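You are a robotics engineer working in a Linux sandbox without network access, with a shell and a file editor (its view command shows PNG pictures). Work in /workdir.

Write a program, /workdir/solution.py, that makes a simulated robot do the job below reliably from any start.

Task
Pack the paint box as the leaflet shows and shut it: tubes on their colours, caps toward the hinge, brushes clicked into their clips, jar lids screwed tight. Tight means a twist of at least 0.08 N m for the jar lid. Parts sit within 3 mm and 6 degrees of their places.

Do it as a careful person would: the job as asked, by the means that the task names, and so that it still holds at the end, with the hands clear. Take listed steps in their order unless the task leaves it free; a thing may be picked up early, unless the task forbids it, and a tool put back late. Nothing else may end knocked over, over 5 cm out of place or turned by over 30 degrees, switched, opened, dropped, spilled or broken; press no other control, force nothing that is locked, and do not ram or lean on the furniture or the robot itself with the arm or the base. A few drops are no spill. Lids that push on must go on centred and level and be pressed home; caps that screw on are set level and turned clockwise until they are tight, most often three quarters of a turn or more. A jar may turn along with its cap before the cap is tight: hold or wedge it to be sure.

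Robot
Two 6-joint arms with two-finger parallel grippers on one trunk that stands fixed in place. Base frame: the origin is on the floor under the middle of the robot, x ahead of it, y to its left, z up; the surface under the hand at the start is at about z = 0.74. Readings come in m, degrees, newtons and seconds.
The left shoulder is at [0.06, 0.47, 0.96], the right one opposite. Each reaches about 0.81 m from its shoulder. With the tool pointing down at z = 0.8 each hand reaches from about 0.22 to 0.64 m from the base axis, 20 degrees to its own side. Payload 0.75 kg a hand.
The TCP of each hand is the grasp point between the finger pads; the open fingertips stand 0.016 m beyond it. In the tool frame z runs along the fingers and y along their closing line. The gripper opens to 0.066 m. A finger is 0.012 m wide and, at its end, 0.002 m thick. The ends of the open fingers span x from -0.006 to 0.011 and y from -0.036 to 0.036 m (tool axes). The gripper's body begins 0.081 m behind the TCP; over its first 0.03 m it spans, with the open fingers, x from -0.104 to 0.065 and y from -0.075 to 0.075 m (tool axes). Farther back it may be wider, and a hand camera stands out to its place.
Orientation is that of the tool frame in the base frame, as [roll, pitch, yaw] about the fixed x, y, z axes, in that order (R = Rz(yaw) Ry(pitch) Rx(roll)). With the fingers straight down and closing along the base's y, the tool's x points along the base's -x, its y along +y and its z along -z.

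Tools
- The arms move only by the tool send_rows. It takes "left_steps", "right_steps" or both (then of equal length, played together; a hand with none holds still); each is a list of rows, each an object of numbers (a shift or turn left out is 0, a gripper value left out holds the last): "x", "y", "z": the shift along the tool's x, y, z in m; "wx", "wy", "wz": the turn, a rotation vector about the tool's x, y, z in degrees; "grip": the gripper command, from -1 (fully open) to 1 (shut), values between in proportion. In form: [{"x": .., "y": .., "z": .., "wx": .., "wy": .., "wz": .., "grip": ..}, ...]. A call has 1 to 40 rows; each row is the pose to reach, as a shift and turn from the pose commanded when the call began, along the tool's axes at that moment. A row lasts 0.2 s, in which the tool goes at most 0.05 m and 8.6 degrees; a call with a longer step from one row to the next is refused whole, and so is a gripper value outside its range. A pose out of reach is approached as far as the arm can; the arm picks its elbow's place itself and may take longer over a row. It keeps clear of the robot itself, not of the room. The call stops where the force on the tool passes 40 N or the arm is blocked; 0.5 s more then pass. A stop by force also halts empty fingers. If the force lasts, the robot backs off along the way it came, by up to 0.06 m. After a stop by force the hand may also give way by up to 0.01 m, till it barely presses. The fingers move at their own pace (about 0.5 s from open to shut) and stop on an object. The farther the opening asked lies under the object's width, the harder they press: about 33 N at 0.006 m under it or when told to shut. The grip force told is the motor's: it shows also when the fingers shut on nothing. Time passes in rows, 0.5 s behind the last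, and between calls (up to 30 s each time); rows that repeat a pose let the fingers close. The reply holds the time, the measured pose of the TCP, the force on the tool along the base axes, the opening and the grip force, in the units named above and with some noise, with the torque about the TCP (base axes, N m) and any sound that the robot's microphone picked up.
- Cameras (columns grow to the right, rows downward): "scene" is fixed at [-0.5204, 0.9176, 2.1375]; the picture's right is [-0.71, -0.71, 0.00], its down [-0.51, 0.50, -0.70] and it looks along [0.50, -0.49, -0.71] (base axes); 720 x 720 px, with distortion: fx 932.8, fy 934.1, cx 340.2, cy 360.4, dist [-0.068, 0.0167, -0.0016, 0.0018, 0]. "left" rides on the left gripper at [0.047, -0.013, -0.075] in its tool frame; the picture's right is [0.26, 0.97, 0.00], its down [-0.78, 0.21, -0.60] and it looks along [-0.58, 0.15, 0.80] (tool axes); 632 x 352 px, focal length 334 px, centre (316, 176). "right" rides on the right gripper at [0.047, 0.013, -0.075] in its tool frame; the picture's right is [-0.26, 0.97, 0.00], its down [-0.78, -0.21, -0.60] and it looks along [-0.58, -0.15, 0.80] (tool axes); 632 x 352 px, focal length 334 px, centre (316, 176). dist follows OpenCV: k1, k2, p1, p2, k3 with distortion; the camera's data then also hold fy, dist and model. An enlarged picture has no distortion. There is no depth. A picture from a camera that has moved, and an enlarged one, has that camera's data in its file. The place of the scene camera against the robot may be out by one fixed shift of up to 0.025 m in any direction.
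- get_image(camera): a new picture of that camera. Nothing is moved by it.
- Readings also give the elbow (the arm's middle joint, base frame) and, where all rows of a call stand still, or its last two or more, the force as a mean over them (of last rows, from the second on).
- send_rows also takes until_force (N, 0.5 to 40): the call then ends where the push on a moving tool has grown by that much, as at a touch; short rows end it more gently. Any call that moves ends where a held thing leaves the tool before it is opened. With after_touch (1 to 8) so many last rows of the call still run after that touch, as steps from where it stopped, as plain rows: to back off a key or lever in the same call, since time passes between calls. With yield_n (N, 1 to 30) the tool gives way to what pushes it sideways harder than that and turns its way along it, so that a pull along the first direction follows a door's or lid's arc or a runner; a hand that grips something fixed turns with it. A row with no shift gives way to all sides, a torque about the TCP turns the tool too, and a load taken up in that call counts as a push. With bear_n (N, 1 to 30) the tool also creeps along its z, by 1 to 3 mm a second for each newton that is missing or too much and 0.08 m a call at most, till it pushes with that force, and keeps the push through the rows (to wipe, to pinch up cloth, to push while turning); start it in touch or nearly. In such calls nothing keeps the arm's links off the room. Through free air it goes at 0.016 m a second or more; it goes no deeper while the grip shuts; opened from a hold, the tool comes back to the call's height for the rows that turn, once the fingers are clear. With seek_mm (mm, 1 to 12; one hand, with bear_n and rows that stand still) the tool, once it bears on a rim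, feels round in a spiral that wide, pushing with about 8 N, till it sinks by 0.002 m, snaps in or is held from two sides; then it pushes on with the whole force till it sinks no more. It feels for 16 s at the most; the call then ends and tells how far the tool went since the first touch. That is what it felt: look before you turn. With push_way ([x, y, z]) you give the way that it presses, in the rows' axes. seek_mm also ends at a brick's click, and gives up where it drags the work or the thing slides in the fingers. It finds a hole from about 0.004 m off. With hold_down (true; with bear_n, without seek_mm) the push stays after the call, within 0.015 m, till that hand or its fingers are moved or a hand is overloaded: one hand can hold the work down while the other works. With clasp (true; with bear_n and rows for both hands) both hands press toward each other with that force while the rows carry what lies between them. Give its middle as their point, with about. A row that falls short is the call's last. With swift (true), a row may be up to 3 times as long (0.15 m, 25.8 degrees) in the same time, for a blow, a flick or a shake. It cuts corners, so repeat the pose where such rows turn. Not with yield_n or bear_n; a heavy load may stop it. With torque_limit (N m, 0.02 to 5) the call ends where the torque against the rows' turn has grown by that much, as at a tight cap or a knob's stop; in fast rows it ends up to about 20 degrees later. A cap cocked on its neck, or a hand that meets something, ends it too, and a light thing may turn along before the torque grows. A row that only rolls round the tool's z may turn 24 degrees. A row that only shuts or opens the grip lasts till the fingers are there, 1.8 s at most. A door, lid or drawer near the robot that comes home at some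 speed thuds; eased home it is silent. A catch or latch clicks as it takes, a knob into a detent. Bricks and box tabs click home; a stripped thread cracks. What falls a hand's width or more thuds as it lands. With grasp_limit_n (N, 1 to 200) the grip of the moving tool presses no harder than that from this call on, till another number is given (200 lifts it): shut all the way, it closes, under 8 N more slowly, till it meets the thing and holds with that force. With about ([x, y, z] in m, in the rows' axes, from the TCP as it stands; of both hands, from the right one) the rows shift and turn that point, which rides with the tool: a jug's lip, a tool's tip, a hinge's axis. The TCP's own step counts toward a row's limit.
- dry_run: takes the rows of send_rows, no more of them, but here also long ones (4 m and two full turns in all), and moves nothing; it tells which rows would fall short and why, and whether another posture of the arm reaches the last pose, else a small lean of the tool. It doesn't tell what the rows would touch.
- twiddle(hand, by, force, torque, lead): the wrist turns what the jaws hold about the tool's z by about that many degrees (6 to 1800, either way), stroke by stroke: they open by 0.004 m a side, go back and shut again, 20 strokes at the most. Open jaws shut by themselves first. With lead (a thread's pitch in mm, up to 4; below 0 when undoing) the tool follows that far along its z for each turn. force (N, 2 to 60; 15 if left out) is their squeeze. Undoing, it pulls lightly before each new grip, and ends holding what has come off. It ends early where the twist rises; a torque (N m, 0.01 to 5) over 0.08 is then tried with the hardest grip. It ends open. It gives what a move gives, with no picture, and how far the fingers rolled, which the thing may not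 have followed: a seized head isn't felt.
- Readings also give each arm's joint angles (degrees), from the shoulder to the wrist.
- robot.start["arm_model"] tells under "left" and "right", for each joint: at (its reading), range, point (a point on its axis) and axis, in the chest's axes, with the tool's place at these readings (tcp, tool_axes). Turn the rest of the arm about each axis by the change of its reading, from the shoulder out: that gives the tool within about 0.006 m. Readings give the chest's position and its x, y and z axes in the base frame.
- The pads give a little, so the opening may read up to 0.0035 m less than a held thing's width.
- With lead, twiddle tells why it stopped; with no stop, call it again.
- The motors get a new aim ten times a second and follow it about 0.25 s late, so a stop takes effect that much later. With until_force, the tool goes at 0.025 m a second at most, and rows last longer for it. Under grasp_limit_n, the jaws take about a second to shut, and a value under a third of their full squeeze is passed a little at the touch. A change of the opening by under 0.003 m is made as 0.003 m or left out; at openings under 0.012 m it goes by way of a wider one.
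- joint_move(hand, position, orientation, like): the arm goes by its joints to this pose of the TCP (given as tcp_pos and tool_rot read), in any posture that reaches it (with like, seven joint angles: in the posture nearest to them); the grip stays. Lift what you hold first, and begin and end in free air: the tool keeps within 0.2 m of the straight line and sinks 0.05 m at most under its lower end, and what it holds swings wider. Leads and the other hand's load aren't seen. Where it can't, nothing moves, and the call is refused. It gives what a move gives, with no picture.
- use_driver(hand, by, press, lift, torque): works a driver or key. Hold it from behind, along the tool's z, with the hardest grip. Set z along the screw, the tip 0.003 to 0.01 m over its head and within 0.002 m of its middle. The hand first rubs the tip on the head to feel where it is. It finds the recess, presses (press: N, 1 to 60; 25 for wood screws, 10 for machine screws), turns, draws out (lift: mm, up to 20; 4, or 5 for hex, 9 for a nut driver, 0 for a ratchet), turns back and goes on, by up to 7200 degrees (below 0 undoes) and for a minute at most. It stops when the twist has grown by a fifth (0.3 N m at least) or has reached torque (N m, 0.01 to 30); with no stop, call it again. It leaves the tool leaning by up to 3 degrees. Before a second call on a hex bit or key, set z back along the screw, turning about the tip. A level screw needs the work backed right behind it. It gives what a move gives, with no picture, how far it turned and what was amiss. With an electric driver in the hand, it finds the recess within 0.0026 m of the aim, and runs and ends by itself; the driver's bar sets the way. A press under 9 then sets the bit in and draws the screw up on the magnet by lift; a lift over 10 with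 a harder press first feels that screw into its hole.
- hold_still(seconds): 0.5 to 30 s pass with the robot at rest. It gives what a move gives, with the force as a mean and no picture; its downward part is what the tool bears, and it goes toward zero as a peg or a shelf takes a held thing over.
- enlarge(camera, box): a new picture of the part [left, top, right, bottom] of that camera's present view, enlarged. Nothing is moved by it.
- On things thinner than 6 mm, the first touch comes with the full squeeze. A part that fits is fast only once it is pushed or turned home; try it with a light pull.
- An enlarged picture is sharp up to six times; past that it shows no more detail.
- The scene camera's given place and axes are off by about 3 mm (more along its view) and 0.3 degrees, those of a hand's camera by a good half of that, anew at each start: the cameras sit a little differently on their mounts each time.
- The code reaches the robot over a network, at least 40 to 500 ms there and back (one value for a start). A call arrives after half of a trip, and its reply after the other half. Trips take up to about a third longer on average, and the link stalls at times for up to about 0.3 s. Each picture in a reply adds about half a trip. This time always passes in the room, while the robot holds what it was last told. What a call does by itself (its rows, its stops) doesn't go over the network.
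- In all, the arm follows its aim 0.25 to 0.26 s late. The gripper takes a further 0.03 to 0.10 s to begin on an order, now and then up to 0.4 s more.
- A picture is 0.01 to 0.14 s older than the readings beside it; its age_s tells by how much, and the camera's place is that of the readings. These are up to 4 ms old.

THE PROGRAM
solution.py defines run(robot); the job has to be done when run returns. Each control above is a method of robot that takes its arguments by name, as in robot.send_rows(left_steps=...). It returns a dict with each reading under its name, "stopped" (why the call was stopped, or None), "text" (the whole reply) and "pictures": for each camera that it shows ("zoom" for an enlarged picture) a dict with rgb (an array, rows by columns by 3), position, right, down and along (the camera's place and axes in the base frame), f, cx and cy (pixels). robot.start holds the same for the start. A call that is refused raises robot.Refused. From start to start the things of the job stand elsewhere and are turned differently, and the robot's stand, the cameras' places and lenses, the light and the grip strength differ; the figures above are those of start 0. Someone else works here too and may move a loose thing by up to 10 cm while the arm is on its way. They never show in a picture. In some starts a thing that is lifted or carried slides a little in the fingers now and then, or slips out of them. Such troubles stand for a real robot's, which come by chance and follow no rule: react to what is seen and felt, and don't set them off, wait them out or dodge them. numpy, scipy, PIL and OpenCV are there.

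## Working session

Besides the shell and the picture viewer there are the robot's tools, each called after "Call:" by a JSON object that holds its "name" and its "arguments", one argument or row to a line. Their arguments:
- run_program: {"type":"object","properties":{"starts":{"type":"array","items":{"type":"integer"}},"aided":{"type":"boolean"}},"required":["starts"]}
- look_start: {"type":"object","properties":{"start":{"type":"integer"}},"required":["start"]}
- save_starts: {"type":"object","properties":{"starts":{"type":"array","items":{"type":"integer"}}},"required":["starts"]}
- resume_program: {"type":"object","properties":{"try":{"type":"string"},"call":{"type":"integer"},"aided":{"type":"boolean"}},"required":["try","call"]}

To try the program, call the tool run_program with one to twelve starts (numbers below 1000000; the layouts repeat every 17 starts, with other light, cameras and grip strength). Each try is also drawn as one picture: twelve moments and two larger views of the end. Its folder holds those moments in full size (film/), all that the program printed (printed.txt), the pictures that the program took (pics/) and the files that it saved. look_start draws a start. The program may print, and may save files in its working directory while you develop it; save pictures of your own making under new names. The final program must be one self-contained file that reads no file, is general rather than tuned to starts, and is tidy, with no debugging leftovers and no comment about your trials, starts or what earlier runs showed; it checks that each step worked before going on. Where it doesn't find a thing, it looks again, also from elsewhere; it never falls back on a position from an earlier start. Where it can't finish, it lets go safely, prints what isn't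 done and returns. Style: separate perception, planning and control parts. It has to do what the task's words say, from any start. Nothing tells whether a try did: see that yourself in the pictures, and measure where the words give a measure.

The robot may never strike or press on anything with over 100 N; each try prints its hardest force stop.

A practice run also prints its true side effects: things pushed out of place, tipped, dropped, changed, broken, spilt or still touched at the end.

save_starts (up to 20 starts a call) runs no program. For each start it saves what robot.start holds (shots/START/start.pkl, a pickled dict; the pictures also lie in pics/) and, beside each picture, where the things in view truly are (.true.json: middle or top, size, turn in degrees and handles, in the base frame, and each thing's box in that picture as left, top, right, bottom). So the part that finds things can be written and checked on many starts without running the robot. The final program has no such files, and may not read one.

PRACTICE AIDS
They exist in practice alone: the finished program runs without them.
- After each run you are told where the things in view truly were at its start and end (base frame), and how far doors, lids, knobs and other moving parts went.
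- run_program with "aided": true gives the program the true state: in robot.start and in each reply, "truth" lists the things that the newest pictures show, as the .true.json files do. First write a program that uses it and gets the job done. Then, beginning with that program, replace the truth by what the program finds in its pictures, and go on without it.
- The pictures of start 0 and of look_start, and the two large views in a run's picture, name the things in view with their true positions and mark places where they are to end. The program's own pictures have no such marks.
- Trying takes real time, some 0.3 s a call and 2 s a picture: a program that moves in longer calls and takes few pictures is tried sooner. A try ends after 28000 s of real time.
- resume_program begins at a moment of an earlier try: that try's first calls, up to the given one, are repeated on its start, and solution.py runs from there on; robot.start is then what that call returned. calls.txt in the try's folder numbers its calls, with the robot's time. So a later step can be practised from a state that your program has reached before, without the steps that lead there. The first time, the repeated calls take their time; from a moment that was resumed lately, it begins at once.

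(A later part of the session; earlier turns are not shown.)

```bash
cd /workdir && cat src/45_ways.py; cat dev/dbg.py dev/r0.py dev/r1.py dev/mk.sh
```

```text
@dataclass
class Manner:
    """How a kind of part is held: where, how deep and how hard, the play of the open fingers on taking it
    and on letting go, how high over its seat it is lined up, and the turns of the hand that will do."""
    point: tuple
    depth: float
    force: float
    play: float
    parting: float
    entry: float
    yaws: tuple
    pitches: tuple
    rolls: tuple = (0,)


def both_ways(*angles):
    return (0,) + tuple(s * angle for angle in angles for s in (1, -1))


MANNERS = {
    "tube": Manner((0, 8, 0), 1.6, 8, 17, 6, 14, (90, 270), both_ways(12, 24, 35, 46), both_ways(8, 16, 22, 29)),
    "brush": Manner((0, 0, 0), 2.5, 200, 17, 8, 11, (0, 180), both_ways(15, 25, 34, 42), both_ways(8, 14, 20)),
    "tin": Manner((0, 0, 9.5), 3.0, 20, 16, 5, 14.5, (0, 90, 180, 270), both_ways(8, 16, 25, 35)),
    "jar": Manner((0, 0, 0), 3.0, 20, 18, 6, 14.5, (0, 90, 180, 270), both_ways(8, 16, 25, 35)),
    "lid": Manner((0, 0, 0), 1.5, 15, 18, 10, 5, tuple(range(0, 360, 30)), both_ways(12, 24, 35))}
HOVER, BACK, LIFT = 44.0, 70.0, 55.0


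@dataclass(eq=False)
class Grasp:
    """The tool's pose in a thing's frame, the width between the pads, the opening to come with, and a cost."""
    tool: np.ndarray
    width: float
    opening: float
    cost: float


@dataclass
class Way:
    """Which hand takes a thing how, and where it goes: to a pose in the box's frame, or to one on the table."""
    thing: Thing
    side: str
    grasp: Grasp
    goal: np.ndarray


def tool_on(point, depth, yaw, pitch=0, roll=0):
    """The tool with its fingertips so deep beyond a point."""
    return pose(point, turn(Z * yaw) @ turn(X * roll) @ turn(Y * pitch) @ DOWN) @ pose(Z * depth - PAD)


def backed(tool, distance):
    return tool @ pose(-Z * distance)


def grasps_of(thing):
    """The ways to hold a thing. Those on a tube that has rolled are set as if it hadn't, and a cocked lid is
    pinched along the axis that it has tipped about."""
    manner, grasps = MANNERS[thing.kind], []
    if is_cocked(thing):
        x, y, _ = (inverse(thing.in_box) @ thing.seat)[:3, 3]
        manner = dataclasses.replace(manner, yaws=math.degrees(math.atan2(y, x)) + np.array([0, 180]), pitches=(0,))
    upright = rolled(np.eye(4), -roll_of(thing.pose) if thing.kind == "tube" and thing.pose is not None else 0)
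    for yaw in manner.yaws:
        across = turn(Z * yaw)[:, 1]
        width = 2 * float(99 - thing.shape.cast(manner.point + 99 * across, -across[None])[0][0])
        for pitch, roll in itertools.product(manner.pitches, manner.rolls):
            cost = (pitch / 20) ** 2 + (roll / 14) ** 2 + 2.0 * (thing.kind == "brush" and yaw == 180)
            depth = max(min(manner.depth, 1.0), manner.depth - abs(roll) / 30 - abs(pitch) / 25)
            tool = upright @ tool_on(manner.point, depth, yaw, pitch, roll)
            grasps.append(Grasp(tool, width, min(WIDE, width + manner.play - abs(roll) / 4), cost))
            grasps.append(Grasp(tool, width, width + 6, cost + 9))
    return grasps


def strain(side, tools, hand, solids, graze=0.8):
    """What speaks against the arm's going through these poses; infinite if it can't."""
    joints = []
    for tool in tools:
        joints.append(joints_at(side, tool))
        if joint_room(joints[-1]) < 0.5 or np.abs(joints[-1] - joints[max(len(joints) - 2, 0)]).max() > 70:
            return math.inf
    room = min(solids.clearance(arm_balls(side, each, hand), 3.0) for each in joints)
    return math.inf if room < -graze else 2.0 * (3 - room) + 0.6 * max(0.0, 10 - min(map(joint_room, joints)))


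def taking_strain(side, thing, frame, grasp, solids):
    tool = frame @ grasp.tool
    near_robot = max(0.0, 275 - frame[0, 3]) * (tool[0, 2] + 0.6) / 4
    tools = (backed(tool, BACK), tool, shifted(tool, Z * LIFT))
    return near_robot + strain(side, tools, hand_balls(grasp.opening), solids, 2.0 if thing.in_box is None else 0.8)


def putting_strain(side, thing, frame, grasp, solids):
    tool = frame @ grasp.tool
    hand = hand_balls(grasp.width + MANNERS[thing.kind].parting / 3)
    return strain(side, (shifted(tool, Z * HOVER), tool, backed(tool, LIFT)), hand, solids)


def drop_height(thing, tool, width):
    """How high over its seat a tube is let go, so that no fingertip is caught between the dividers."""
    if thing.kind != "tube":
        return 0.0
    tips = apply(tool, grid(FINGER_LINES[2, :, 0], (-width / 2 - 2, width / 2 + 2), PAD[2:]))
    return max(0.3, TABLE + DIVIDER_TOP - 1.5 - tips[:, 2].min())


def cheapest_first(options, further_cost):
    """Goes through (cost, option) pairs by total cost; the further cost is worked out only when it is needed."""
    waiting = []
    for index, (cost, option) in enumerate(sorted(options, key=first_of) + [(math.inf, None)]):
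        while waiting and waiting[0][0] <= cost:
            yield heapq.heappop(waiting)[2]
        if option is not None and (total := cost + further_cost(option)) < math.inf:
            heapq.heappush(waiting, (total, index, option))


def seats_of(thing):
    """The poses in the box that will do for a thing, each with a cost. A brush is round, so it may be rolled."""
    if thing.kind == "brush":
        return [(abs(roll) / 1.5, thing.seat @ pose(rotation=turn(X * roll))) for roll in both_ways(10, 20, 30)]
    return [(0, thing.seat @ level_pose(0, 0, 0, yaw)) for yaw in np.arange(0, 360, max(thing.period, 45))]


def ways_to_seat(world, thing, from_here=True):
    """The ways to put a thing into its seat, the best first; from here: those that can take it where it lies."""
    solids = solids_of(world, thing, detailed=True)

    @functools.cache
    def taking(side, grasp):
        return taking_strain(side, thing, thing.pose, grasp, solids) if from_here else 0.0

    def further_cost(way):
        goal = world.box.pose @ way.goal
        drop = drop_height(thing, goal @ way.grasp.tool, way.grasp.width)
        if drop > 5.6 or taking(way.side, way.grasp) == math.inf:
            return math.inf
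        putting = putting_strain(way.side, thing, shifted(goal, Z * drop), way.grasp, solids)
        return taking(way.side, way.grasp) + putting + drop ** 2 / 3

    choices = itertools.product(SIDES, grasps_of(thing), seats_of(thing))
    return cheapest_first([(grasp.cost + cost, Way(thing, side, grasp, seat)) for side, grasp, (cost, seat) in choices],
                          further_cost)


def takings(world, thing):
    """The hands and grasps that can take a thing where it lies, the best first."""
    solids = solids_of(world, thing, detailed=True)
    return cheapest_first([(grasp.cost, (side, grasp)) for side in SIDES for grasp in grasps_of(thing)],
                          lambda option: taking_strain(option[0], thing, thing.pose, option[1], solids))


def free_poses(world, thing, sides, box_poses):
    """Poses on bare table, clear of the box at all these poses, those within easy reach of the hands first."""
    room = ndimage.distance_transform_edt(world.on_table(CELLS) & ~world.clutter) * CELL
    for shape, frame in [(other.shape, other.pose) for other in world.known(thing)] + [(OPEN_BOX, b) for b in box_poses]:
        room = np.minimum(room, footprint_distance(shape, frame, CELLS))
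    places = grid(np.arange(290, 680, 20), np.arange(-600, 601, 20), np.arange(0, 360, 30))
    probes = grid(*(np.linspace(-half, half, 2 + int(half / 12)) for half in thing.shape.half[:2])) @ (1, 1j)
    probes = (places[:, :2] @ (1, 1j))[:, None] + np.exp(1j * np.radians(places[:, 2:])) * probes
    cells = (np.array([probes.real, probes.imag]) - CELLS[0, 0, :, None, None]) / CELL
    room = ndimage.map_coordinates(room, cells, order=1).min(1)
    cost = 0.15 * norm(places[:, :2] - world.box.pose[:2, 3]) + 4 * np.maximum(45 - room, 0)
    cost += sum(np.abs(norm(places[:, :2] - SHOULDER[side][:2]) - 400) ** 2 / 120 for side in sides)
    best = [k for k in np.argsort(cost) if room[k] > 22]
    return [level_pose(x, y, TABLE + thing.height, yaw) for x, y, yaw in places[best[:120] + best[120:1500:7]]]


def ways_aside(world, thing, box_poses, holds=None):
    """Ways to a free spot from where the thing can go to its seat once the box is at the last of these poses."""
    later = world.with_box_at(box_poses[-1])
    twin = later.parts[world.parts.index(thing)]
    solids, solids_later = solids_of(world, thing, detailed=True), solids_of(later, twin, detailed=True)
    onward = list(itertools.islice(ways_to_seat(later, twin, from_here=False), 16))
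    roll = roll_of(thing.pose) if thing.kind == "tube" else 0

    @functools.cache
    def goals(side):
        spots = free_poses(world, thing, (side, onward[0].side if onward else side), box_poses)
        return spots + [rolled(spot, math.copysign(30, roll)) for spot in spots if abs(roll) > 15]

    @functools.cache
    def leads_on(side, index):
        return not onward or any(taking_strain(way.side, thing, goals(side)[index], way.grasp, solids_later) < 6
                                 for way in onward)

    for side, grasp in itertools.islice(holds or takings(world, thing), 16):
        costs = ((putting_strain(side, thing, goal, grasp, solids), index) for index, goal in enumerate(goals(side)))
        index = next((index for cost, index in costs if cost < 7.5 and leads_on(side, index)), None)
        if index is not None:
            yield Way(thing, side, grasp, goals(side)[index])


def cut_off(world, box):
    """The loose parts that can be taken now but not with the box at that pose."""
    later = world.with_box_at(box)
    return [part for part, twin in zip(world.parts, later.parts) if twin.pose is not None and twin.in_box is None
            and not any(takings(later, twin)) and any(takings(world, part))]


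# The box is worked on where both hands reach all over it, with its hinge away from the robot.
HANDY_Y, HANDY_YAW = (-20.0, 0.0, 20.0, 40.0, 60.0, 80.0, 100.0, 120.0), -90.0
SWEPT = Shape([block((-148, 148), (-132, 138), (0, 1), "wood")])


def handy_x(world):
    return max(355.0, world.edge + 100) + np.array([0.0, 15.0])


def jar_reach(box):
    """How far the right arm has to reach for the farther jar."""
    return max(norm(apply(box, (x, y, 0))[:2] - SHOULDER["right"][:2]) for x, y, _ in POCKETS[:2])


def is_handy(world):
    (near, far), box = handy_x(world), world.box.pose
    return (near - 14 < box[0, 3] < far + 12 and HANDY_Y[0] - 10 < box[1, 3] < HANDY_Y[-1] + 10
            and abs(wrap(yaw_of(box) - HANDY_YAW)) < 6 and jar_reach(box) < 580)


def box_path(corners):
    """Poses of the box, a small step apart, through (x, y, yaw) corners."""
    path = [corners[0]]
    for start, end in itertools.pairwise(np.array(corners)):
        count = math.ceil(max(norm((end - start)[:2]) / 35, abs(end[2] - start[2]) / 18))
        path += list(np.linspace(start, end, count + 1)[1:])
    return [level_pose(x, y, TABLE, yaw) for x, y, yaw in path]


def box_paths(world):
    """Paths that bring the box to hand and touch nothing but parts, each with its cost and the parts in its way."""
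    start = (*world.box.pose[:2, 3], yaw_of(world.box.pose))
    short = wrap(HANDY_YAW - start[2])
    fixed = np.concatenate([apply(thing.pose, grid(*(np.linspace(-half, half, 7) for half in thing.shape.half[:2]), (0,)))
                            for thing in [world.rest] + world.brushes if thing.pose is not None and thing.in_box is None]
                           + [np.full((1, 3), 1e4)])[:, :2]
    tall = np.r_[CELLS[world.clutter & ~ndimage.binary_erosion(world.clutter)][::3], grid((165,), np.arange(-400, 400, 20))]
    loose = [part for part in world.known(world.rest, *world.brushes) if part.in_box is None]
    probes = np.array([apply(part.pose, part.shape.half * np.c_[grid((-1, 1), (-1, 0, 1)), np.zeros(6)])[:, :2]
                       for part in loose]).reshape(-1, 6, 2)
    known = {}

    def room(frame):
        key = frame.round(3).tobytes()
        if key not in known:
            known[key] = np.r_[min(footprint_distance(SWEPT, frame, fixed).min(), footprint_distance(OPEN_BOX, frame, tall).min()),
                               footprint_distance(SWEPT, frame, probes).min(1)]
        return known[key]

    options = []
    pivots = [start[:2]] + list(itertools.product(handy_x(world)[0] + np.arange(35, 180, 35), range(-60, 190, 40)))
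    for (x, y), angle in itertools.product(itertools.product(handy_x(world), HANDY_Y), {short, short - math.copysign(360, short)}):
        end = (x, y, start[2] + angle)
        if jar_reach(level_pose(x, y, TABLE, HANDY_YAW)) > 565:
            continue
        ways = [[start, end]] * (abs(angle) < 100)
        ways += [[start, (*pivot, start[2]), (*pivot, end[2]), end] for pivot in pivots if abs(angle) < 230]
        for corners in ways:
            path = box_path(corners)
            rooms = np.array([room(frame) for frame in path])
            wanted = np.minimum(20, rooms[0, 0] - 3 + 4 * np.arange(len(path)))
            if (rooms[:, 0] >= wanted).all():
                in_way = [part for part, left in zip(loose, rooms[1:, 1:].min(0) - np.minimum(rooms[0, 1:] - 2, 18)) if left < 0]
                cost = len(path) + 3 * len(in_way) + abs(y - 35) / 15 + max(0, 40 - rooms[1:, 0].min()) / 5
                options.append((cost, path, in_way))
    return sorted(options, key=first_of)


def box_grasps():
    """Holds on the box: across the two dividers of a slot, or on a wall."""
    spots = [((x, y, 14), 3.5, 90, 36, abs(x - 7) / 50 + abs(y + 16) / 50) for x in SLOT_X[1:6] for y in (-16, -65)]
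    spots += [((x, y, 29), 5, 90, 8, 5) for x, y in ((-144, 0), (-144, -70), (-144, 60), (144, -20), (144, -75), (144, 50))]
    spots += [((x, -106.5, 29), 3, 0, 8, 5) for x in (-90, 0, 90)]
    return [Grasp(tool_on(point, depth, yaw + flip, pitch), width, width + 15, cost + (pitch / 20) ** 2)
            for point, depth, yaw, width, cost in spots for flip in (0, 180) for pitch in both_ways(15, 30, 42)]


def plan_drag(world):
    """How to move the box next: a way whose goal is the part of a path that its hold is good for,
    the whole path, and the parts that lie on it."""
    solids, verdicts = {}, {}

    def holds_on(side, grasp, before, frame):
        """The hand leads the box in a turn, as the pads give way."""
        place = frame.round(2).tobytes()
        key = (side, id(grasp), before.round(2).tobytes(), place)
        if place not in solids:
            solids[place] = solids_of(world.with_box_at(frame), detailed=True)
        if key not in verdicts:
            lead = np.clip(2 * wrap(yaw_of(frame) - yaw_of(before)), -28, 28)
            tool, tips = frame @ grasp.tool, apply(frame @ grasp.tool, PAD)
            tools = (before @ grasp.tool, tool, level_pose(*tips, lead) @ pose(-tips) @ tool)
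            verdicts[key] = keeps_up(side, tools, solids[place])
        return verdicts[key]

    now, holds = solids_of(world, detailed=True), []
    for side, grasp in itertools.product(SIDES, box_grasps()):
        tool = world.box.pose @ grasp.tool
< truncated lines 301-338 >
....tool, BACK)] + [frame @ grasp.tool for grasp in grasps]
        cost = strain(side, tools, hand_balls(40), solids) + norm(frame[:3, 3] - SHOULDER[side]) / 30
        options.append((cost, side, grasps[0]))
    cost, side, grasp = min(options, key=first_of)
    if cost == math.inf:
        raise Trouble("no hand can turn the lid there")
    return side, grasp


# As the lid comes down one finger bears its side edge. Each step has the lid's angle, how far that
# fingertip reaches past the edge, the opening, and the gap between the edge and that finger.
SHUTTING = ((105, -45, 62, 18), (105, -15, 62, 18), (105, 17, 62, 18), (105, 17, 38, 7), (97, 16, 38, 0),
            (86, 16, 38, 0), (75, 16, 40, 0), (64, 16, 46, 0), (50, 16, 56, 0), (35, 16, 60, 0), (20, 16, 62, 0),
            (11, 15, 62, 0), (6.5, 12, 62, 0), (3.4, 9, 62, 0), (2, 6, 62, 0), (1.1, 3.5, 62, 0),
            (0.6, 1, 62, 0), (0.4, -2, 62, 0), (0.4, -7, 62, 0), (0.8, -45, 62, 0))


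def shutting_tools(box, edge, radius, slant, flip):
    """The tool's poses for the steps that ease the lid down by its left (-1) or right (1) edge."""
    tools, along = [], box[:3, :3] @ turn(Y * edge * slant) @ -Z
    for angle, reach, opening, play in SHUTTING:
        cover = box @ cover_at(angle)
        up = unit(np.cross(along, cover[:3, 1])) * -edge
        up *= np.sign(up @ cover[:3, 2])
        tips = apply(cover, (edge * BOX_HALF[0], HINGE[1] - radius, RIM)) + up * (opening / 2 - play) + along * reach
        tools.append(pose(tips, np.c_[np.cross(flip * up, along), flip * up, along]) @ pose(-PAD))
    return tools


def plan_press(world):
    """The hand and the pose with which shut fingers touch the box's lid behind its catch."""
    solids = solids_of(world, *world.parts, detailed=True)
    options = []
    for side, yaw, pitch in itertools.product(SIDES, range(0, 360, 45), both_ways(12, 24)):
        tool = world.box.pose @ tool_on((0, -88, 61), 0, yaw, pitch)
        cost = strain(side, (backed(tool, BACK), backed(tool, 6)), hand_balls(0), solids)
        away = max(0.0, 290 - tool[0, 3]) * (tool[0, 2] + 0.6) / 4
        options.append((cost + (pitch / 15) ** 2 + away + norm(tool[:3, 3] - SHOULDER[side]) / 40, side, tool))
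    cost, side, tool = min(options, key=first_of)
    if cost == math.inf:
        raise Trouble("no hand can press the lid home")
    return side, tool


def plan_shutting(world):
    """The hand and the choices for shutting_tools that suit the arm best."""
    bare, options = world.with_box_at(world.box.pose), []
    upper = hand_balls(WIDE)[hand_balls(WIDE)[:, 2] < -20]
    solids = {}
    for bare.cover, *_ in SHUTTING:
        solids[bare.cover] = solids_of(bare, detailed=True)
    for side, *choice in itertools.product(SIDES, (-1, 1), (195, 175, 150), (45, 38, 52), (1, -1)):
        joints = np.array([joints_at(side, tool) for tool in shutting_tools(world.box.pose, *choice)])
        range_left = min(map(joint_room, joints))
        if range_left > 0 and np.abs(np.diff(joints, axis=0)).max() < 60:
            room = min(solids[step[0]].clearance(arm_balls(side, each, upper), 8.0) for step, each in zip(SHUTTING, joints))
            options.append((min(range_left, 10) + 2 * room + choice[1] / 10 - abs(choice[2] - 45) / 4, side, choice))
    if not options:
        raise Trouble("no hand can bring the lid down")
    return max(options, key=first_of)[1:]

import pickle,time,base64,zlib,traceback,sys
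np.set_printoptions(precision=1,suppress=True,linewidth=190)
class D: n=0; truth=[]; pic=0; t0=time.time(); snaps=[]; verbose=1; log=open('log.txt','w'); marks={}; resume=None; depth=0
def say(*a): print(f'[{D.n}]',*a,file=D.log,flush=True)
_print=print
class Cap(BaseException): pass
D.troubles=0; D.cap=7; D.tmax=1900
def print(*a,**k):
    anew=str(a[0]).startswith('Trying anew')
    if not anew: _print(*a,**k)
    if 'file' not in k: say('PRINT',*a)
    D.troubles+=anew
    if anew and D.troubles>D.cap: raise Cap
def wstate(W):
    w=W.world
    return dict(cal=(w.calibration.state.copy(),w.calibration.spread.astype('f8'),dict(w.calibration.mount)),things=[(t.pose,t.doubt,t.in_box,t.packed,t.seat,t.last,t.tight,t.strokes,t.placings) for t in [w.box,w.rest]+w.parts],cover=w.cover,clear=np.packbits(w.clear),edge=w.edge,shift=W.eyes.scene_shift,held={a.side:(None if a.load is None else w.parts.index(a.load),a.held,a.width) for a in W.arms.values()})
def mark(name):
    W=D.w; s=wstate(W); s.update(sight=W.world.sightings.copy(),unseen=W.world.unseen.astype('f2'),arms={a.side:(a.aim,copy.deepcopy(vars(a.lag))) for a in W.arms.values()},readings={a:b for a,b in W.link.readings.items() if a not in('pictures','truth','arm_model')},scene={k:v for k,v in W.link.start['pictures']['scene'].items() if k!='rgb'},masks={k:(np.packbits(v.free),v.focal,v.centre) for k,v in W.eyes.masks.items()},n=D.n)
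    if W.link.readings['time']-D.tstart>D.tmax: raise Cap
    s['eyes']=(W.eyes.sighting,W.eyes.hands_saw_box); D.marks[D.n]=s; say('=====',name,'t=%.0f real=%.0f'%(W.link.readings['time'],time.time()-D.t0))
def restore(W):
    s=pickle.loads(zlib.decompress(base64.b64decode(D.resume))); w=W.world; c=w.calibration; c.state,c.spread,c.mount=s['cal']; D.n=s['n']
    for t,x in zip([w.box,w.rest]+w.parts,s['things']): t.pose,t.doubt,t.in_box,t.packed,_,t.last,t.tight,t.strokes,t.placings=(x+(False,False,0))[:9]
    w.cover=s['cover']; w.edge=s['edge']; w.sightings=s['sight']; w.unseen=s['unseen'].astype(float); w.mark_clear(np.unpackbits(s['clear'])[:w.clear.size].reshape(w.clear.shape)>0); W.eyes.scene_shift=s['shift']; W.eyes.sighting,W.eyes.hands_saw_box=s.get('eyes',(None,True))
    W.link.readings=s['readings']; W.link.start={'pictures':{'scene':dict(s['scene'],rgb=np.zeros((720,720,3),'u1'))}}
    for k,a in W.arms.items():
        a.aim=s['arms'][k][0]; vars(a.lag).update(s['arms'][k][1]); i,a.held,a.width=s['held'][k]; a.load=None if i is None else w.parts[i]
        fr,f,ce=s['masks'][k]; v=View(dict(rgb=np.zeros((352,632,3)),f=f,cx=ce[0]+.5,cy=ce[1]+.5),c.mount[k]); v.free=np.unpackbits(fr).reshape(352,632); W.eyes.masks[k]=v
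_call=Link.call
def _dcall(s,name,**k):
    D.n+=1; r=_call(s,name,**k)
    if r.get('pictures'):
        D.pic+=1; D.truth=r.get('truth') or []
        if hasattr(D,'w'):
            p=list(r['pictures'].values())[0]
            D.snaps.append(dict(wstate(D.w),n=D.n,cam=k['camera'],pos=list(p['position']),readings={a:b for a,b in s.readings.items() if a not in('pictures','truth','arm_model')},truth=D.truth))
    else:
        notes=[l[:200] for l in r['text'].split('\n') if not l.startswith(('left_','right_','chest','time',"left j","right j","stops so"))]
        if notes and (name!='dry_run' or 'short' in r['text']): say("   !",name,notes)
    return r
Link.call=_dcall
def tentry(thing,frame):
    nm={'tube':thing.colour+' paint tube','brush':thing.colour+' paint brush','jar':'wax jar','tin':'tack tin','lid':'jar lid','box':'paint box','rest':'-'}[thing.kind]
    ts=[t for t in D.truth if t['name']==nm]
    return min(ts,key=lambda t:norm(np.array(t['centre'])*1e3-frame[:3,3])) if ts else None
def tru(thing,frame):
    t=tentry(thing,frame)
    if t is None: return None
    T=level_pose(*np.array(t['centre'])*1e3,t['yaw'])
    return T@pose((0,10.7,-18)) if thing.kind=='box' else T
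def err(thing,frame):
    T=None if frame is None else tru(thing,frame)
    return '' if T is None else np.r_[frame[:3,3]-T[:3,3],wrap(yaw_of(frame)-yaw_of(T),thing.period)]
def off_seat(thing,box,frame):
    o=inverse(box@thing.seat)@frame; return np.r_[o[:3,3],wrap(yaw_of(o),thing.period)]
def true_off(thing):
    w=D.w.world; B,T=tru(w.box,w.box.pose),tru(thing,thing.pose)
    return '' if B is None or T is None else f"{off_seat(thing,B,T)} tilt {tentry(thing,thing.pose).get('tilt')}"
def wrap_(cls,name,after=None,before=None):
    f=getattr(cls,name)
    def g(s,*a,**k):
        if before: before(s,*a,**k)
        r=f(s,*a,**k)
        if after: after(r,s,*a,**k)
        return r
    setattr(cls,name,g)
_fe=fit_edges
def fit_edges(view,shape,guess,*a,**k):
    f=_fe(view,shape,guess,*a,**k); D.fit=f
    if shape in(BOX,OPEN_BOX,SHUT_BOX): say(f'     boxfit {view.side} {f.support:.2f} {f.count}',six_of(inverse(guess)@f.pose),'err',err(D.w.world.box,f.pose))
    return f
def _conf(r,s,view,thing,guess,*a,**k):
    f=D.fit if r is None else _fe(view,thing.shape,r,spread_of([.01]*6),s.world.bodies(thing)); sc,sh=colour_scores(view,thing,f.pose,np.zeros((1,3)),s.world.bodies(thing))
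    if D.verbose>1 or norm(view.eye-guess[:3,3])<230: say(f'     {"ok " if r is not None else "NO "}{thing} sup {f.support:.2f} n {f.count} col {sc[0]:.2f} sh {sh[0]:.2f}',f.pose[:3,3],'err',err(thing,f.pose),*((round(roll_of(f.pose)),label_roll(view,f.pose)) if thing.kind=='tube' else ()))
def _lg(r,s,arm):
    if r.kind=='tube' and D.truth: s.link.picture(arm.side); say('  released',true_off(r))
wrap_(Handler,'let_go',_lg)
wrap_(Eyes,'confirm',_conf)
wrap_(Eyes,'see_held',lambda r,s,view,thing,held:say(f'     held {D.fit.support:.2f} {D.fit.count}',None if r is None else six_of(r@inverse(held)),'est',off_seat(thing,view.box if view.box is not None else s.world.box.pose,view.tool@(held if r is None else r)),'true',true_off(thing)))
wrap_(Arm,'settle',lambda r,s,tool,**k:say('     settled',apply(s.tool,PAD)-apply(tool,PAD),'%.1f'%gap(s.tool,tool)[1]))
wrap_(Arm,'grip',lambda r,s,o,f=None:say('     grip %.1f -> %.1f'%(o,s.opening)))
wrap_(Handler,'take',before=lambda s,way:say('  take',way.thing,way.side,way.thing.pose[:3,3],'tilt %.0f'%angle_between(way.grasp.tool[:3,2],-Z),joints_at(way.side,way.thing.pose@way.grasp.tool).round()))
wrap_(Handler,'drag',before=lambda s,way:say('  drag',way.side,apply(way.grasp.tool,PAD),len(way.goal),way.goal[-1][:2,3],round(yaw_of(way.goal[-1]))),after=lambda r,s,way:say('  dragged',s.world.box.pose[:2,3],round(yaw_of(s.world.box.pose))))
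wrap_(Handler,'recover',before=lambda s:say('  recover',traceback.format_exc(limit=-4).replace('\n',' ')[-400:]))
wrap_(Packer,'lower',lambda r,s,arm,tool:say('  lowered',r,apply(arm.tool,PAD)-apply(tool,PAD)))
wrap_(Packer,'pack',before=lambda s,t,c:mark(f'pack {t} {c}'),after=lambda r,s,t,c:say('  packed',t,r,'' if t.in_box is None else (off_seat(t,np.eye(4),t.in_box),round(roll_of(t.in_box))),'true',true_off(t)))
wrap_(Packer,'press_on',lambda r,s,arm,tool,**k:say('  lowered',r,np.array(k['heights']),apply(arm.tool,PAD)-apply(tool,PAD)))
wrap_(Packer,'click_in',lambda r,s,arm,b,c:say('  click_in',c(),apply(inverse(s.world.box.pose@b.seat)@arm.tool,PAD)))
wrap_(Eyes,'seek_in_box',lambda r,s,v,t:say('  seek_in_box',t,r,err(t,t.pose)))
wrap_(Eyes,'find_box',lambda r,s,*a:r and say('  box moved',s.world.box.pose[:2,3]))
wrap_(Handler,'set_aside',before=lambda s,t,*a:say('  aside',t))
wrap_(Packer,'screw',before=lambda s,t,c:mark(f'screw {c}'),after=lambda r,s,t,c:say('  screwed',r,true_off(t)))
wrap_(Packer,'inspect',before=lambda s,c:mark('inspect'),after=lambda r,s,c:say('  inspected',*[f"\n      {t} {t.packed} {'' if t.in_box is None else off_seat(t,np.eye(4),t.in_box)} true {true_off(t) if t.pose is not None else ''}" for t in s.world.parts]))
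wrap_(Packer,'shut',before=lambda s,c:mark(f'shut {c}'),after=lambda r,s,c:say('  shut',r))
wrap_(Packer,'ease_down',before=lambda s,*a:say('  ease',a))
wrap_(Eyes,'see_cover',lambda r,s:say('  cover',s.world.cover))
wrap_(Eyes,'is_down',lambda r,s,v,l:say('  is_down',r,'%.2f'%D.fit.support,apply(inverse(v.box),D.fit.pose[:3,3]),true_off(l)))
wrap_(Arm,'spin',lambda r,s,a,**k:say('     spin %.0f'%a,r,'at %.0f'%s.joints[5],apply(s.tool,PAD*Z),'open %.1f'%s.opening,s.link.readings[s.side+'_wrist_torque']))
wrap_(Arm,'twist',lambda r,s,*a:say('  twist',r,'spin %.0f'%s.joints[5],'tips',apply(s.tool,PAD)))
wrap_(Worker,'get_ready',lambda r,s:mark('ready'))
wrap_(Worker,'survey',lambda r,s,*a:say('  surveyed edge',s.world.edge,'box',s.world.box.pose[:2,3],*[f'{t}:{t.doubt:.0f}' for t in s.world.parts],s.world.rest.pose is not None))
_wi=Worker.__init__
def _dwi(s,robot):
    if D.resume and 'left_tcp_pos' not in robot.start: robot.start.update(pickle.loads(zlib.decompress(base64.b64decode(D.resume)))['readings'])
    _wi(s,robot); D.w=s; D.tstart=robot.start['time']
    if D.resume: restore(s)
Worker.__init__=_dwi
def dsave():
    pickle.dump(D.snaps,open('snaps.pkl','wb')); pickle.dump(D.marks,open('marks.pkl','wb')); print('calls',D.n,'pics',D.pic,'real %.0f cpu %.0f'%(time.time()-D.t0,time.process_time()),'sim',D.w.link.readings['time'])
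_run=run
def run(robot):
    if D.resume: Packer.begin=lambda s,c:True
    try: _run(robot)
    except Cap: print('CAPPED')
    finally: dsave()
def lidtruth(s,arm,tag):
    v=s.eyes.hand_view(arm.side); ok=s.eyes.see_box(v); lid=s.world.lids[1]; T=s.world.box.pose@lid.seat
    L=min((t for t in D.truth if t['name']=='jar lid'),key=lambda t:norm(np.array(t['centre'])*1e3-T[:3,3])); J=min((t for t in D.truth if t['name']=='wax jar'),key=lambda t:norm(np.array(t['centre'])*1e3-T[:3,3]))
    h=s.eyes.see_held(v,lid,arm.held); h=None if h is None else six_of(inverse(pose((v.box@lid.seat)[:3,3]))@pose((v.tool@h)[:3,3],(v.tool@h)[:3,:3]@(v.tool@arm.held)[:3,:3].T))
    d=(np.array(L['centre'])-J['centre'])*1e3-(0,0,21.5)
    say('EXP',tag,'lid-jar',d,'tilt',L['tilt'],'jar z',J['centre'][2],J['tilt'],'est',h,'Fz',s.link.readings[arm.side+'_contact_force'][2]); return d[2]<0,J['centre'][2]>.7675,L['tilt']
def job(s):
    lid=s.world.lids[1]; way=s.first_within_reach(ways_to_seat(s.world,lid)); way.grasp.tool=way.grasp.tool@pose(2*X); s.take(way); arm=s.arms[way.side]; seat=way.goal
    s.hover(arm,shifted(seat@inverse(arm.held),Z*HOVER))
    tool=s.look_past_load(arm)@seat@inverse(arm.held); arm.settle(shifted(tool,Z*12)); say('EXP axes',arm.tool[:3,0],arm.tool[:3,1])
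    for r,d in itertools.product((1.1,1.7,2.3,3),((0,1),(0,-1),(1,0),(-1,0))):
        nudge=r*np.array(d)
        tool=s.look_past_load(arm)@seat@inverse(arm.held); centre=tool; tool=shifted(tool,tool[:3,:2]@nudge*(1,1,0))
        off=lambda:(apply(arm.tool,PAD)-apply(centre,PAD))@centre[:3,:3]*(1,1,-1)
        arm.settle(shifted(tool,Z*4),within=.5); a=off()
        arm.move(shifted(tool,-Z*3),step=4,free=False)
        down,_,_=lidtruth(s,arm,f'{nudge} {a} {off()}')
        if not down:
            arm.spin(50); down,_,_=lidtruth(s,arm,f'   spun {off()}'); arm.spin(-50)
        for k in range(4):
            if down: arm.spin(-25)
            arm.move(shifted(arm.tool,Z*(5.5-off()[2])),step=4,free=False); down,lifted,tilt=lidtruth(s,arm,f'     up {off()}')
            if not lifted: break
            arm.move(shifted(arm.tool,Z*(-1-off()[2])),step=4,free=False); down=True
        else: return []
        arm.move(shifted(centre,Z*12),step=5)
    return []
Packer.do_job=job; Packer.stand_down=lambda s:None
#!/bin/bash
cd /workdir; cat src/[0-9]*.py "$@" > /workdir/solution.py; python3 -m py_compile solution.py; rm -rf __pycache__
```

```bash
cd /workdir && sed -n 298,340p src/45_ways.py; cat src/40_plan.py; cat dev/res.py dev/sum.py
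```

```text
    now, holds = solids_of(world, detailed=True), []
    for side, grasp in itertools.product(SIDES, box_grasps()):
        tool = world.box.pose @ grasp.tool
        cost = grasp.cost + strain(side, (backed(tool, BACK), tool), hand_balls(grasp.opening), now) / 3
        if cost < math.inf and keeps_up(side, (tool, tool), now) and apply(tool, PAD)[0] > 275:
            holds.append((cost, side, grasp))
    best = (math.inf, None)
    paths = box_paths(world)
    for (cost, path, in_way), (more, side, grasp) in itertools.product(paths[:8] + paths[8:200:8], sorted(holds, key=first_of)):
        count = 1
        while cost + more < best[0] and count < len(path) and holds_on(side, grasp, *path[count - 1:count + 1]):
            count += 1
        total = cost + more + 5 * (count < len(path)) + 0.6 * (len(path) - count)
        if count >= min(3, len(path)) and total < best[0]:
            best = (total, (Way(world.box, side, grasp, path[1:count]), path, in_way))
    if best[1] is None:
        raise Trouble("there is no way to bring the box to hand")
    way, path, in_way = best[1]
    return way, path, in_way or cut_off(world, path[-1])


def keeps_up(side, tools, solids):
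    """Whether the arm can go on through these poses with room to spare above the fingers."""
    joints = np.array([joints_at(side, tool) for tool in tools])
    if min(map(joint_room, joints[1:])) < 3 or np.abs(np.diff(joints, axis=0)).max() > 60 or tools[-1][0, 3] < 275:
        return False
    upper = hand_balls(WIDE)[hand_balls(WIDE)[:, 2] < -45]
    return all(solids.clearance(arm_balls(side, each, upper), 15.0) >= 15 for each in joints[1:])


FIRST_SPIN, LAST_SPIN = -158.0, 154.0


def plan_screwing(world, lid):
    """The hand and the grasp, with the wrist wound back, that turn a lid on its jar by the wrist alone."""
    solids, frame, options = solids_of(world, lid, detailed=True), over_jar(world, lid), []
    for side in SIDES:
        spin = joints_at(side, frame @ tool_on((0, 0, 0), 0, 0))[5]
        grasps = [Grasp(tool_on((0, 0, 0), 0.5, spin - goal) @ pose(2 * X), 34, 48, 0)
                  for goal in np.linspace(FIRST_SPIN, LAST_SPIN, 9)]
        tools = [backed(frame @ grasps[0].tool, BACK)] + [frame @ grasp.tool for grasp in grasps]
        cost = strain(side, tools, hand_balls(40), solids) + norm(frame[:3, 3] - SHOULDER[side]) / 30
        options.append((cost, side, grasps[0]))

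# ======================================================================================
# Planning
# ======================================================================================

TALL = 240.0


class Solids:
    """Blocks that the arm has to keep clear of."""

    def __init__(self):
        self.axes, self.middles, self.halves = np.zeros((0, 3, 3)), np.zeros((0, 3)), np.zeros((0, 3))

    def add(self, frame, bounds):
        bounds = np.asarray(bounds, float).reshape(-1, 2, 3)
        self.axes = np.r_[self.axes, np.tile(frame[:3, :3], (len(bounds), 1, 1))]
        self.middles = np.r_[self.middles, apply(frame, bounds.mean(1))]
        self.halves = np.r_[self.halves, (bounds[:, 1] - bounds[:, 0]) / 2]
        return self

    def distances(self, points, which):
        beyond = np.abs((points[None] - self.middles[which, None]) @ self.axes[which]) - self.halves[which, None]
        return norm(np.maximum(beyond, 0)) + np.minimum(beyond.max(2), 0)

    def clearance(self, balls, enough=30.0):
        """The least distance from the balls to any block, up to what is enough."""
        probes = balls[::9]
        reach = (norm(balls[:, None, :3] - probes[:, :3]) + balls[:, 3:]).min(1).max() if len(self.axes) > 12 else 1e9
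        near = self.distances(probes[:, :3], slice(None)).min(1) < reach + enough
        return float((self.distances(balls[:, :3], near) - balls[:, 3]).min(initial=enough))


def solids_of(world, *skipped, detailed=False):
    """The room, the known things, and tall blocks wherever the table isn't known to be bare."""
    table, stand = ((-500, -1200, 0), (1500, 1200, TABLE)), ((-500, -700, 0), (165, 700, TABLE + 40))
    beyond = [((-500, low, 0), (1500, low + 400, 2000)) for low in (-1180, 800)]
    solids = Solids().add(np.eye(4), [table, stand, ((world.edge + 690, -900, 0), (1500, 900, 2000))] + beyond)
    for shape, frame in world.bodies(*skipped):
        whole = (shape.bounds[:, 0].min(0), shape.bounds[:, 1].max(0))
        solids.add(frame, shape.bounds[:len(BOX_SOLID)] if detailed or shape is COVER else whole)
    tiles = world.clutter[:160].reshape(32, 5, 72, 5).mean((1, 3)) > 0.3
    for row, filled in enumerate(tiles):
        for first, last in np.flatnonzero(np.diff(np.r_[0, filled, 0])).reshape(-1, 2):
            low, high = CELLS[5 * row, 5 * first] - 2, CELLS[5 * row + 4, 5 * last - 1] + 2
            solids.add(np.eye(4), ((*low, TABLE), (*high, TABLE + TALL)))
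    return solids


def with_load(hand, thing, held):
    """The hand's balls together with points all over the thing that it holds."""
    points = grid(*(np.linspace(-half, half, max(2, int(half / 7))) for half in thing.shape.half))
    return np.r_[hand, np.c_[apply(held, points), np.zeros(len(points))]]


def joint_cost(start, end):
    return norm((end - start) * (1, 1, 1, 0.3, 0.3, 0.12))


def places_round(side, joints):
    """Joints that have the tool raised, drawn toward the shoulder, moved aside or backed along its axis."""
    tool = tool_at(side, joints)
    back = unit((SHOULDER[side] - tool[:3, 3]) * (1, 1, 0))
    shifts = grid((0, 40, 90, 150, 220, 290), (0, 60, 130, 210, 300), (0, -70, 70))[1:] @ (Z, back, np.cross(Z, back))
    tools = [shifted(tool, shift) for shift in np.r_[shifts, np.outer((-40, -90), tool[:3, 2])]]
    places = (joints_at(side, each) for each in tools if each[0, 3] > min(255, tool[0, 3] - 1))
    return [place for place in places if joint_room(place) > -2 and np.abs(place - joints).max() < 100]


def route(side, start, end, hand, solids):
    """Joint waypoints from start to end that keep clear of the solids, by a wide margin if there is room."""
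    def room(joints):
        return solids.clearance(arm_balls(side, joints, hand))

    ends = [(tool_at(side, joints)[:3, 3], room(joints)) for joints in (start, end)]
    places = np.array([start, end] + places_round(side, start) + places_round(side, end))
    for wanted, share, growth in ((22, 0.75, 0.15), (10, 0.4, 0.05)):
        def is_free(joints):
            place = tool_at(side, joints)[:3, 3]
            margins = (min(share * left, left - 1) + growth * norm(place - spot) for spot, left in ends)
            return room(joints) >= min(wanted, *margins)
        way = shortest_way(places, is_free)
        if way:
            return way
    raise Trouble("the arm has no free way")


def shortest_way(places, is_free):
    """The shortest way from the first of these joints to the second; a stretch is checked only once it is wanted."""
    def passable(first, second):
        count = max(1, math.ceil(np.abs((second - first) / (1.6, 1.6, 1.6, 4, 4, 8)).max()))
        return all(is_free(first + (second - first) * k / count) for k in sorted(range(1, count), key=lambda k: -(k & -k)))

    usable = functools.cache(lambda index: index < 2 or is_free(places[index]))
    left, waiting, reached = joint_cost(places, places[1]), [(0.0, 0.0, (0,))], set()
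    for _ in range(6000):
        if not waiting:
            break
        _, cost, way = heapq.heappop(waiting)
        if way[-1] in reached or not usable(way[-1]) or (len(way) > 1 and not passable(*places[list(way[-2:])])):
            continue
        if way[-1] == 1:
            return list(places[list(way[1:])])
        reached.add(way[-1])
        for index, more in enumerate(cost + 6 + joint_cost(places[way[-1]], places)):
            if index not in reached:
                heapq.heappush(waiting, (more + 1.3 * left[index], more, way + (index,)))
    return None


def viewpoint(side, mask, points, distance, now, world, solids, used=()):
    """A tool pose from which a hand's camera sees the points well, with its merit; (None, -inf) if there is none."""
    middle, hand = points.mean(0), hand_balls(WIDE)
    view, mount = copy.copy(mask), mask.camera
    sight = unit(np.array([0.0, -0.25, 1.0]))
    aim = pose(rotation=turn(unit(np.cross(sight, Z)) * angle_between(sight, Z)))
    home = math.degrees(math.atan2(*(SHOULDER[side] - middle)[1::-1]))
    slants = [(0, 0)] + [(tilt, home + off) for tilt in (15, 30, 45) for off in (-100, -50, 0, 50, 100)]
    cover, options = [(COVER, world.box.pose @ cover_at(world.cover))], []
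    for (tilt, heading), roll, far in itertools.product(slants, range(0, 360, 30), (distance, 0.85 * distance)):
        axes = turn(Z * heading) @ turn(Y * tilt) @ turn(Z * roll) @ DOWN
        view.camera = pose(middle - axes[:, 2] * far, axes) @ aim
        tool = view.camera @ inverse(mount)
        joints = joints_at(side, tool)
        if joint_room(joints) < 4:
            continue
        shown = view.shows(points) & (cast_into(view.eye, unit(points - view.eye), cover)[3] < 0)
        merit = shown.mean() - 0.12 * (tilt / 45) ** 2 - 0.0012 * joint_cost(now, joints)
        merit -= sum(0.5 * math.exp(-(joint_cost(other, joints) + 0.2 * abs(other[5] - joints[5])) / 35) for other in used)
        options.append((merit, tool, joints))
    for merit, tool, joints in sorted(options, key=lambda option: -option[0]):
        if solids.clearance(arm_balls(side, joints, hand)) >= 25:
            return tool, merit
    return None, -math.inf
# res.py run call extra.py : builds solution.py that resumes from a mark
import sys,pickle,zlib,base64,glob,subprocess
m=pickle.load(open(glob.glob(f'/workdir/runs/{sys.argv[1]}*')[0]+'/marks.pkl','rb'))[int(sys.argv[2])]
open('/workdir/tmp/state.py','w').write(f"D.resume={base64.b64encode(zlib.compress(pickle.dumps(m)))!r}\n")
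subprocess.run(['/workdir/dev/mk.sh','dev/dbg.py','tmp/state.py']+sys.argv[3:])
# sum.py RUNPREFIX [-v]: one short line per try (only irregular steps unless -v)
import sys,glob,re
for d in sorted(glob.glob(f'/workdir/runs/{sys.argv[1]}*')):
    L=open(d+'/log.txt').read().split('\n'); out=[]; worst=0; n=0
    for l in L:
        m=re.match(r'\[(\d+)\] +(.*)',l)
        if not m: continue
        c,t=m.groups()
        if t.startswith('===== ready'): out.append('ready'+t[11:].split(' real')[0])
        elif t.startswith('PRINT'): out.append(f'[{c}]'+t[6:].replace('Trying anew: ','!')[:130])
        elif t.startswith('! ') and 'snap' not in t and 'torque grew' not in t and 'dry_run' not in t: out.append(f'[{c}]'+t[14:100])
        elif t.startswith('dragged'): out.append(f'[{c}]drag'+re.sub(' +',' ',t[7:]))
        elif t.startswith('surveyed'): out.append(f'[{c}]survey '+','.join(re.findall(r'(\w+(?: tube| brush)?):inf',t)))
        elif t.startswith(('aside','righting')): out.append(f'[{c}]{t}')
        elif t.startswith('lowered'): n+=1
        elif t.startswith('released') and not re.search(r'tilt [0-4]$',t): out.append(f'[{c}]'+re.sub(' +',' ',t))
        elif t.startswith(('packed','screwed')):
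            v=re.search(r'true \[(.*?)\] tilt (\w+)',t); v=v and [float(x) for x in v[1].split()]+[int(v[2])]
            if 'False' in t or n>2 or '-v' in sys.argv or v and ((v[0]**2+v[1]**2)**.5>2.2 or abs(v[3])>3 or v[4]>4 and 'brush' not in t): out.append(f'[{c}]x{n} '+re.sub(' +',' ',t))
            n=0
        elif t.startswith('shut'): out.append(t)
    s=' | '.join(out); print(d.split('/')[-1],s[:int(sys.argv[2]) if len(sys.argv)>2 and sys.argv[2].isdigit() else 2200],'\n')
```

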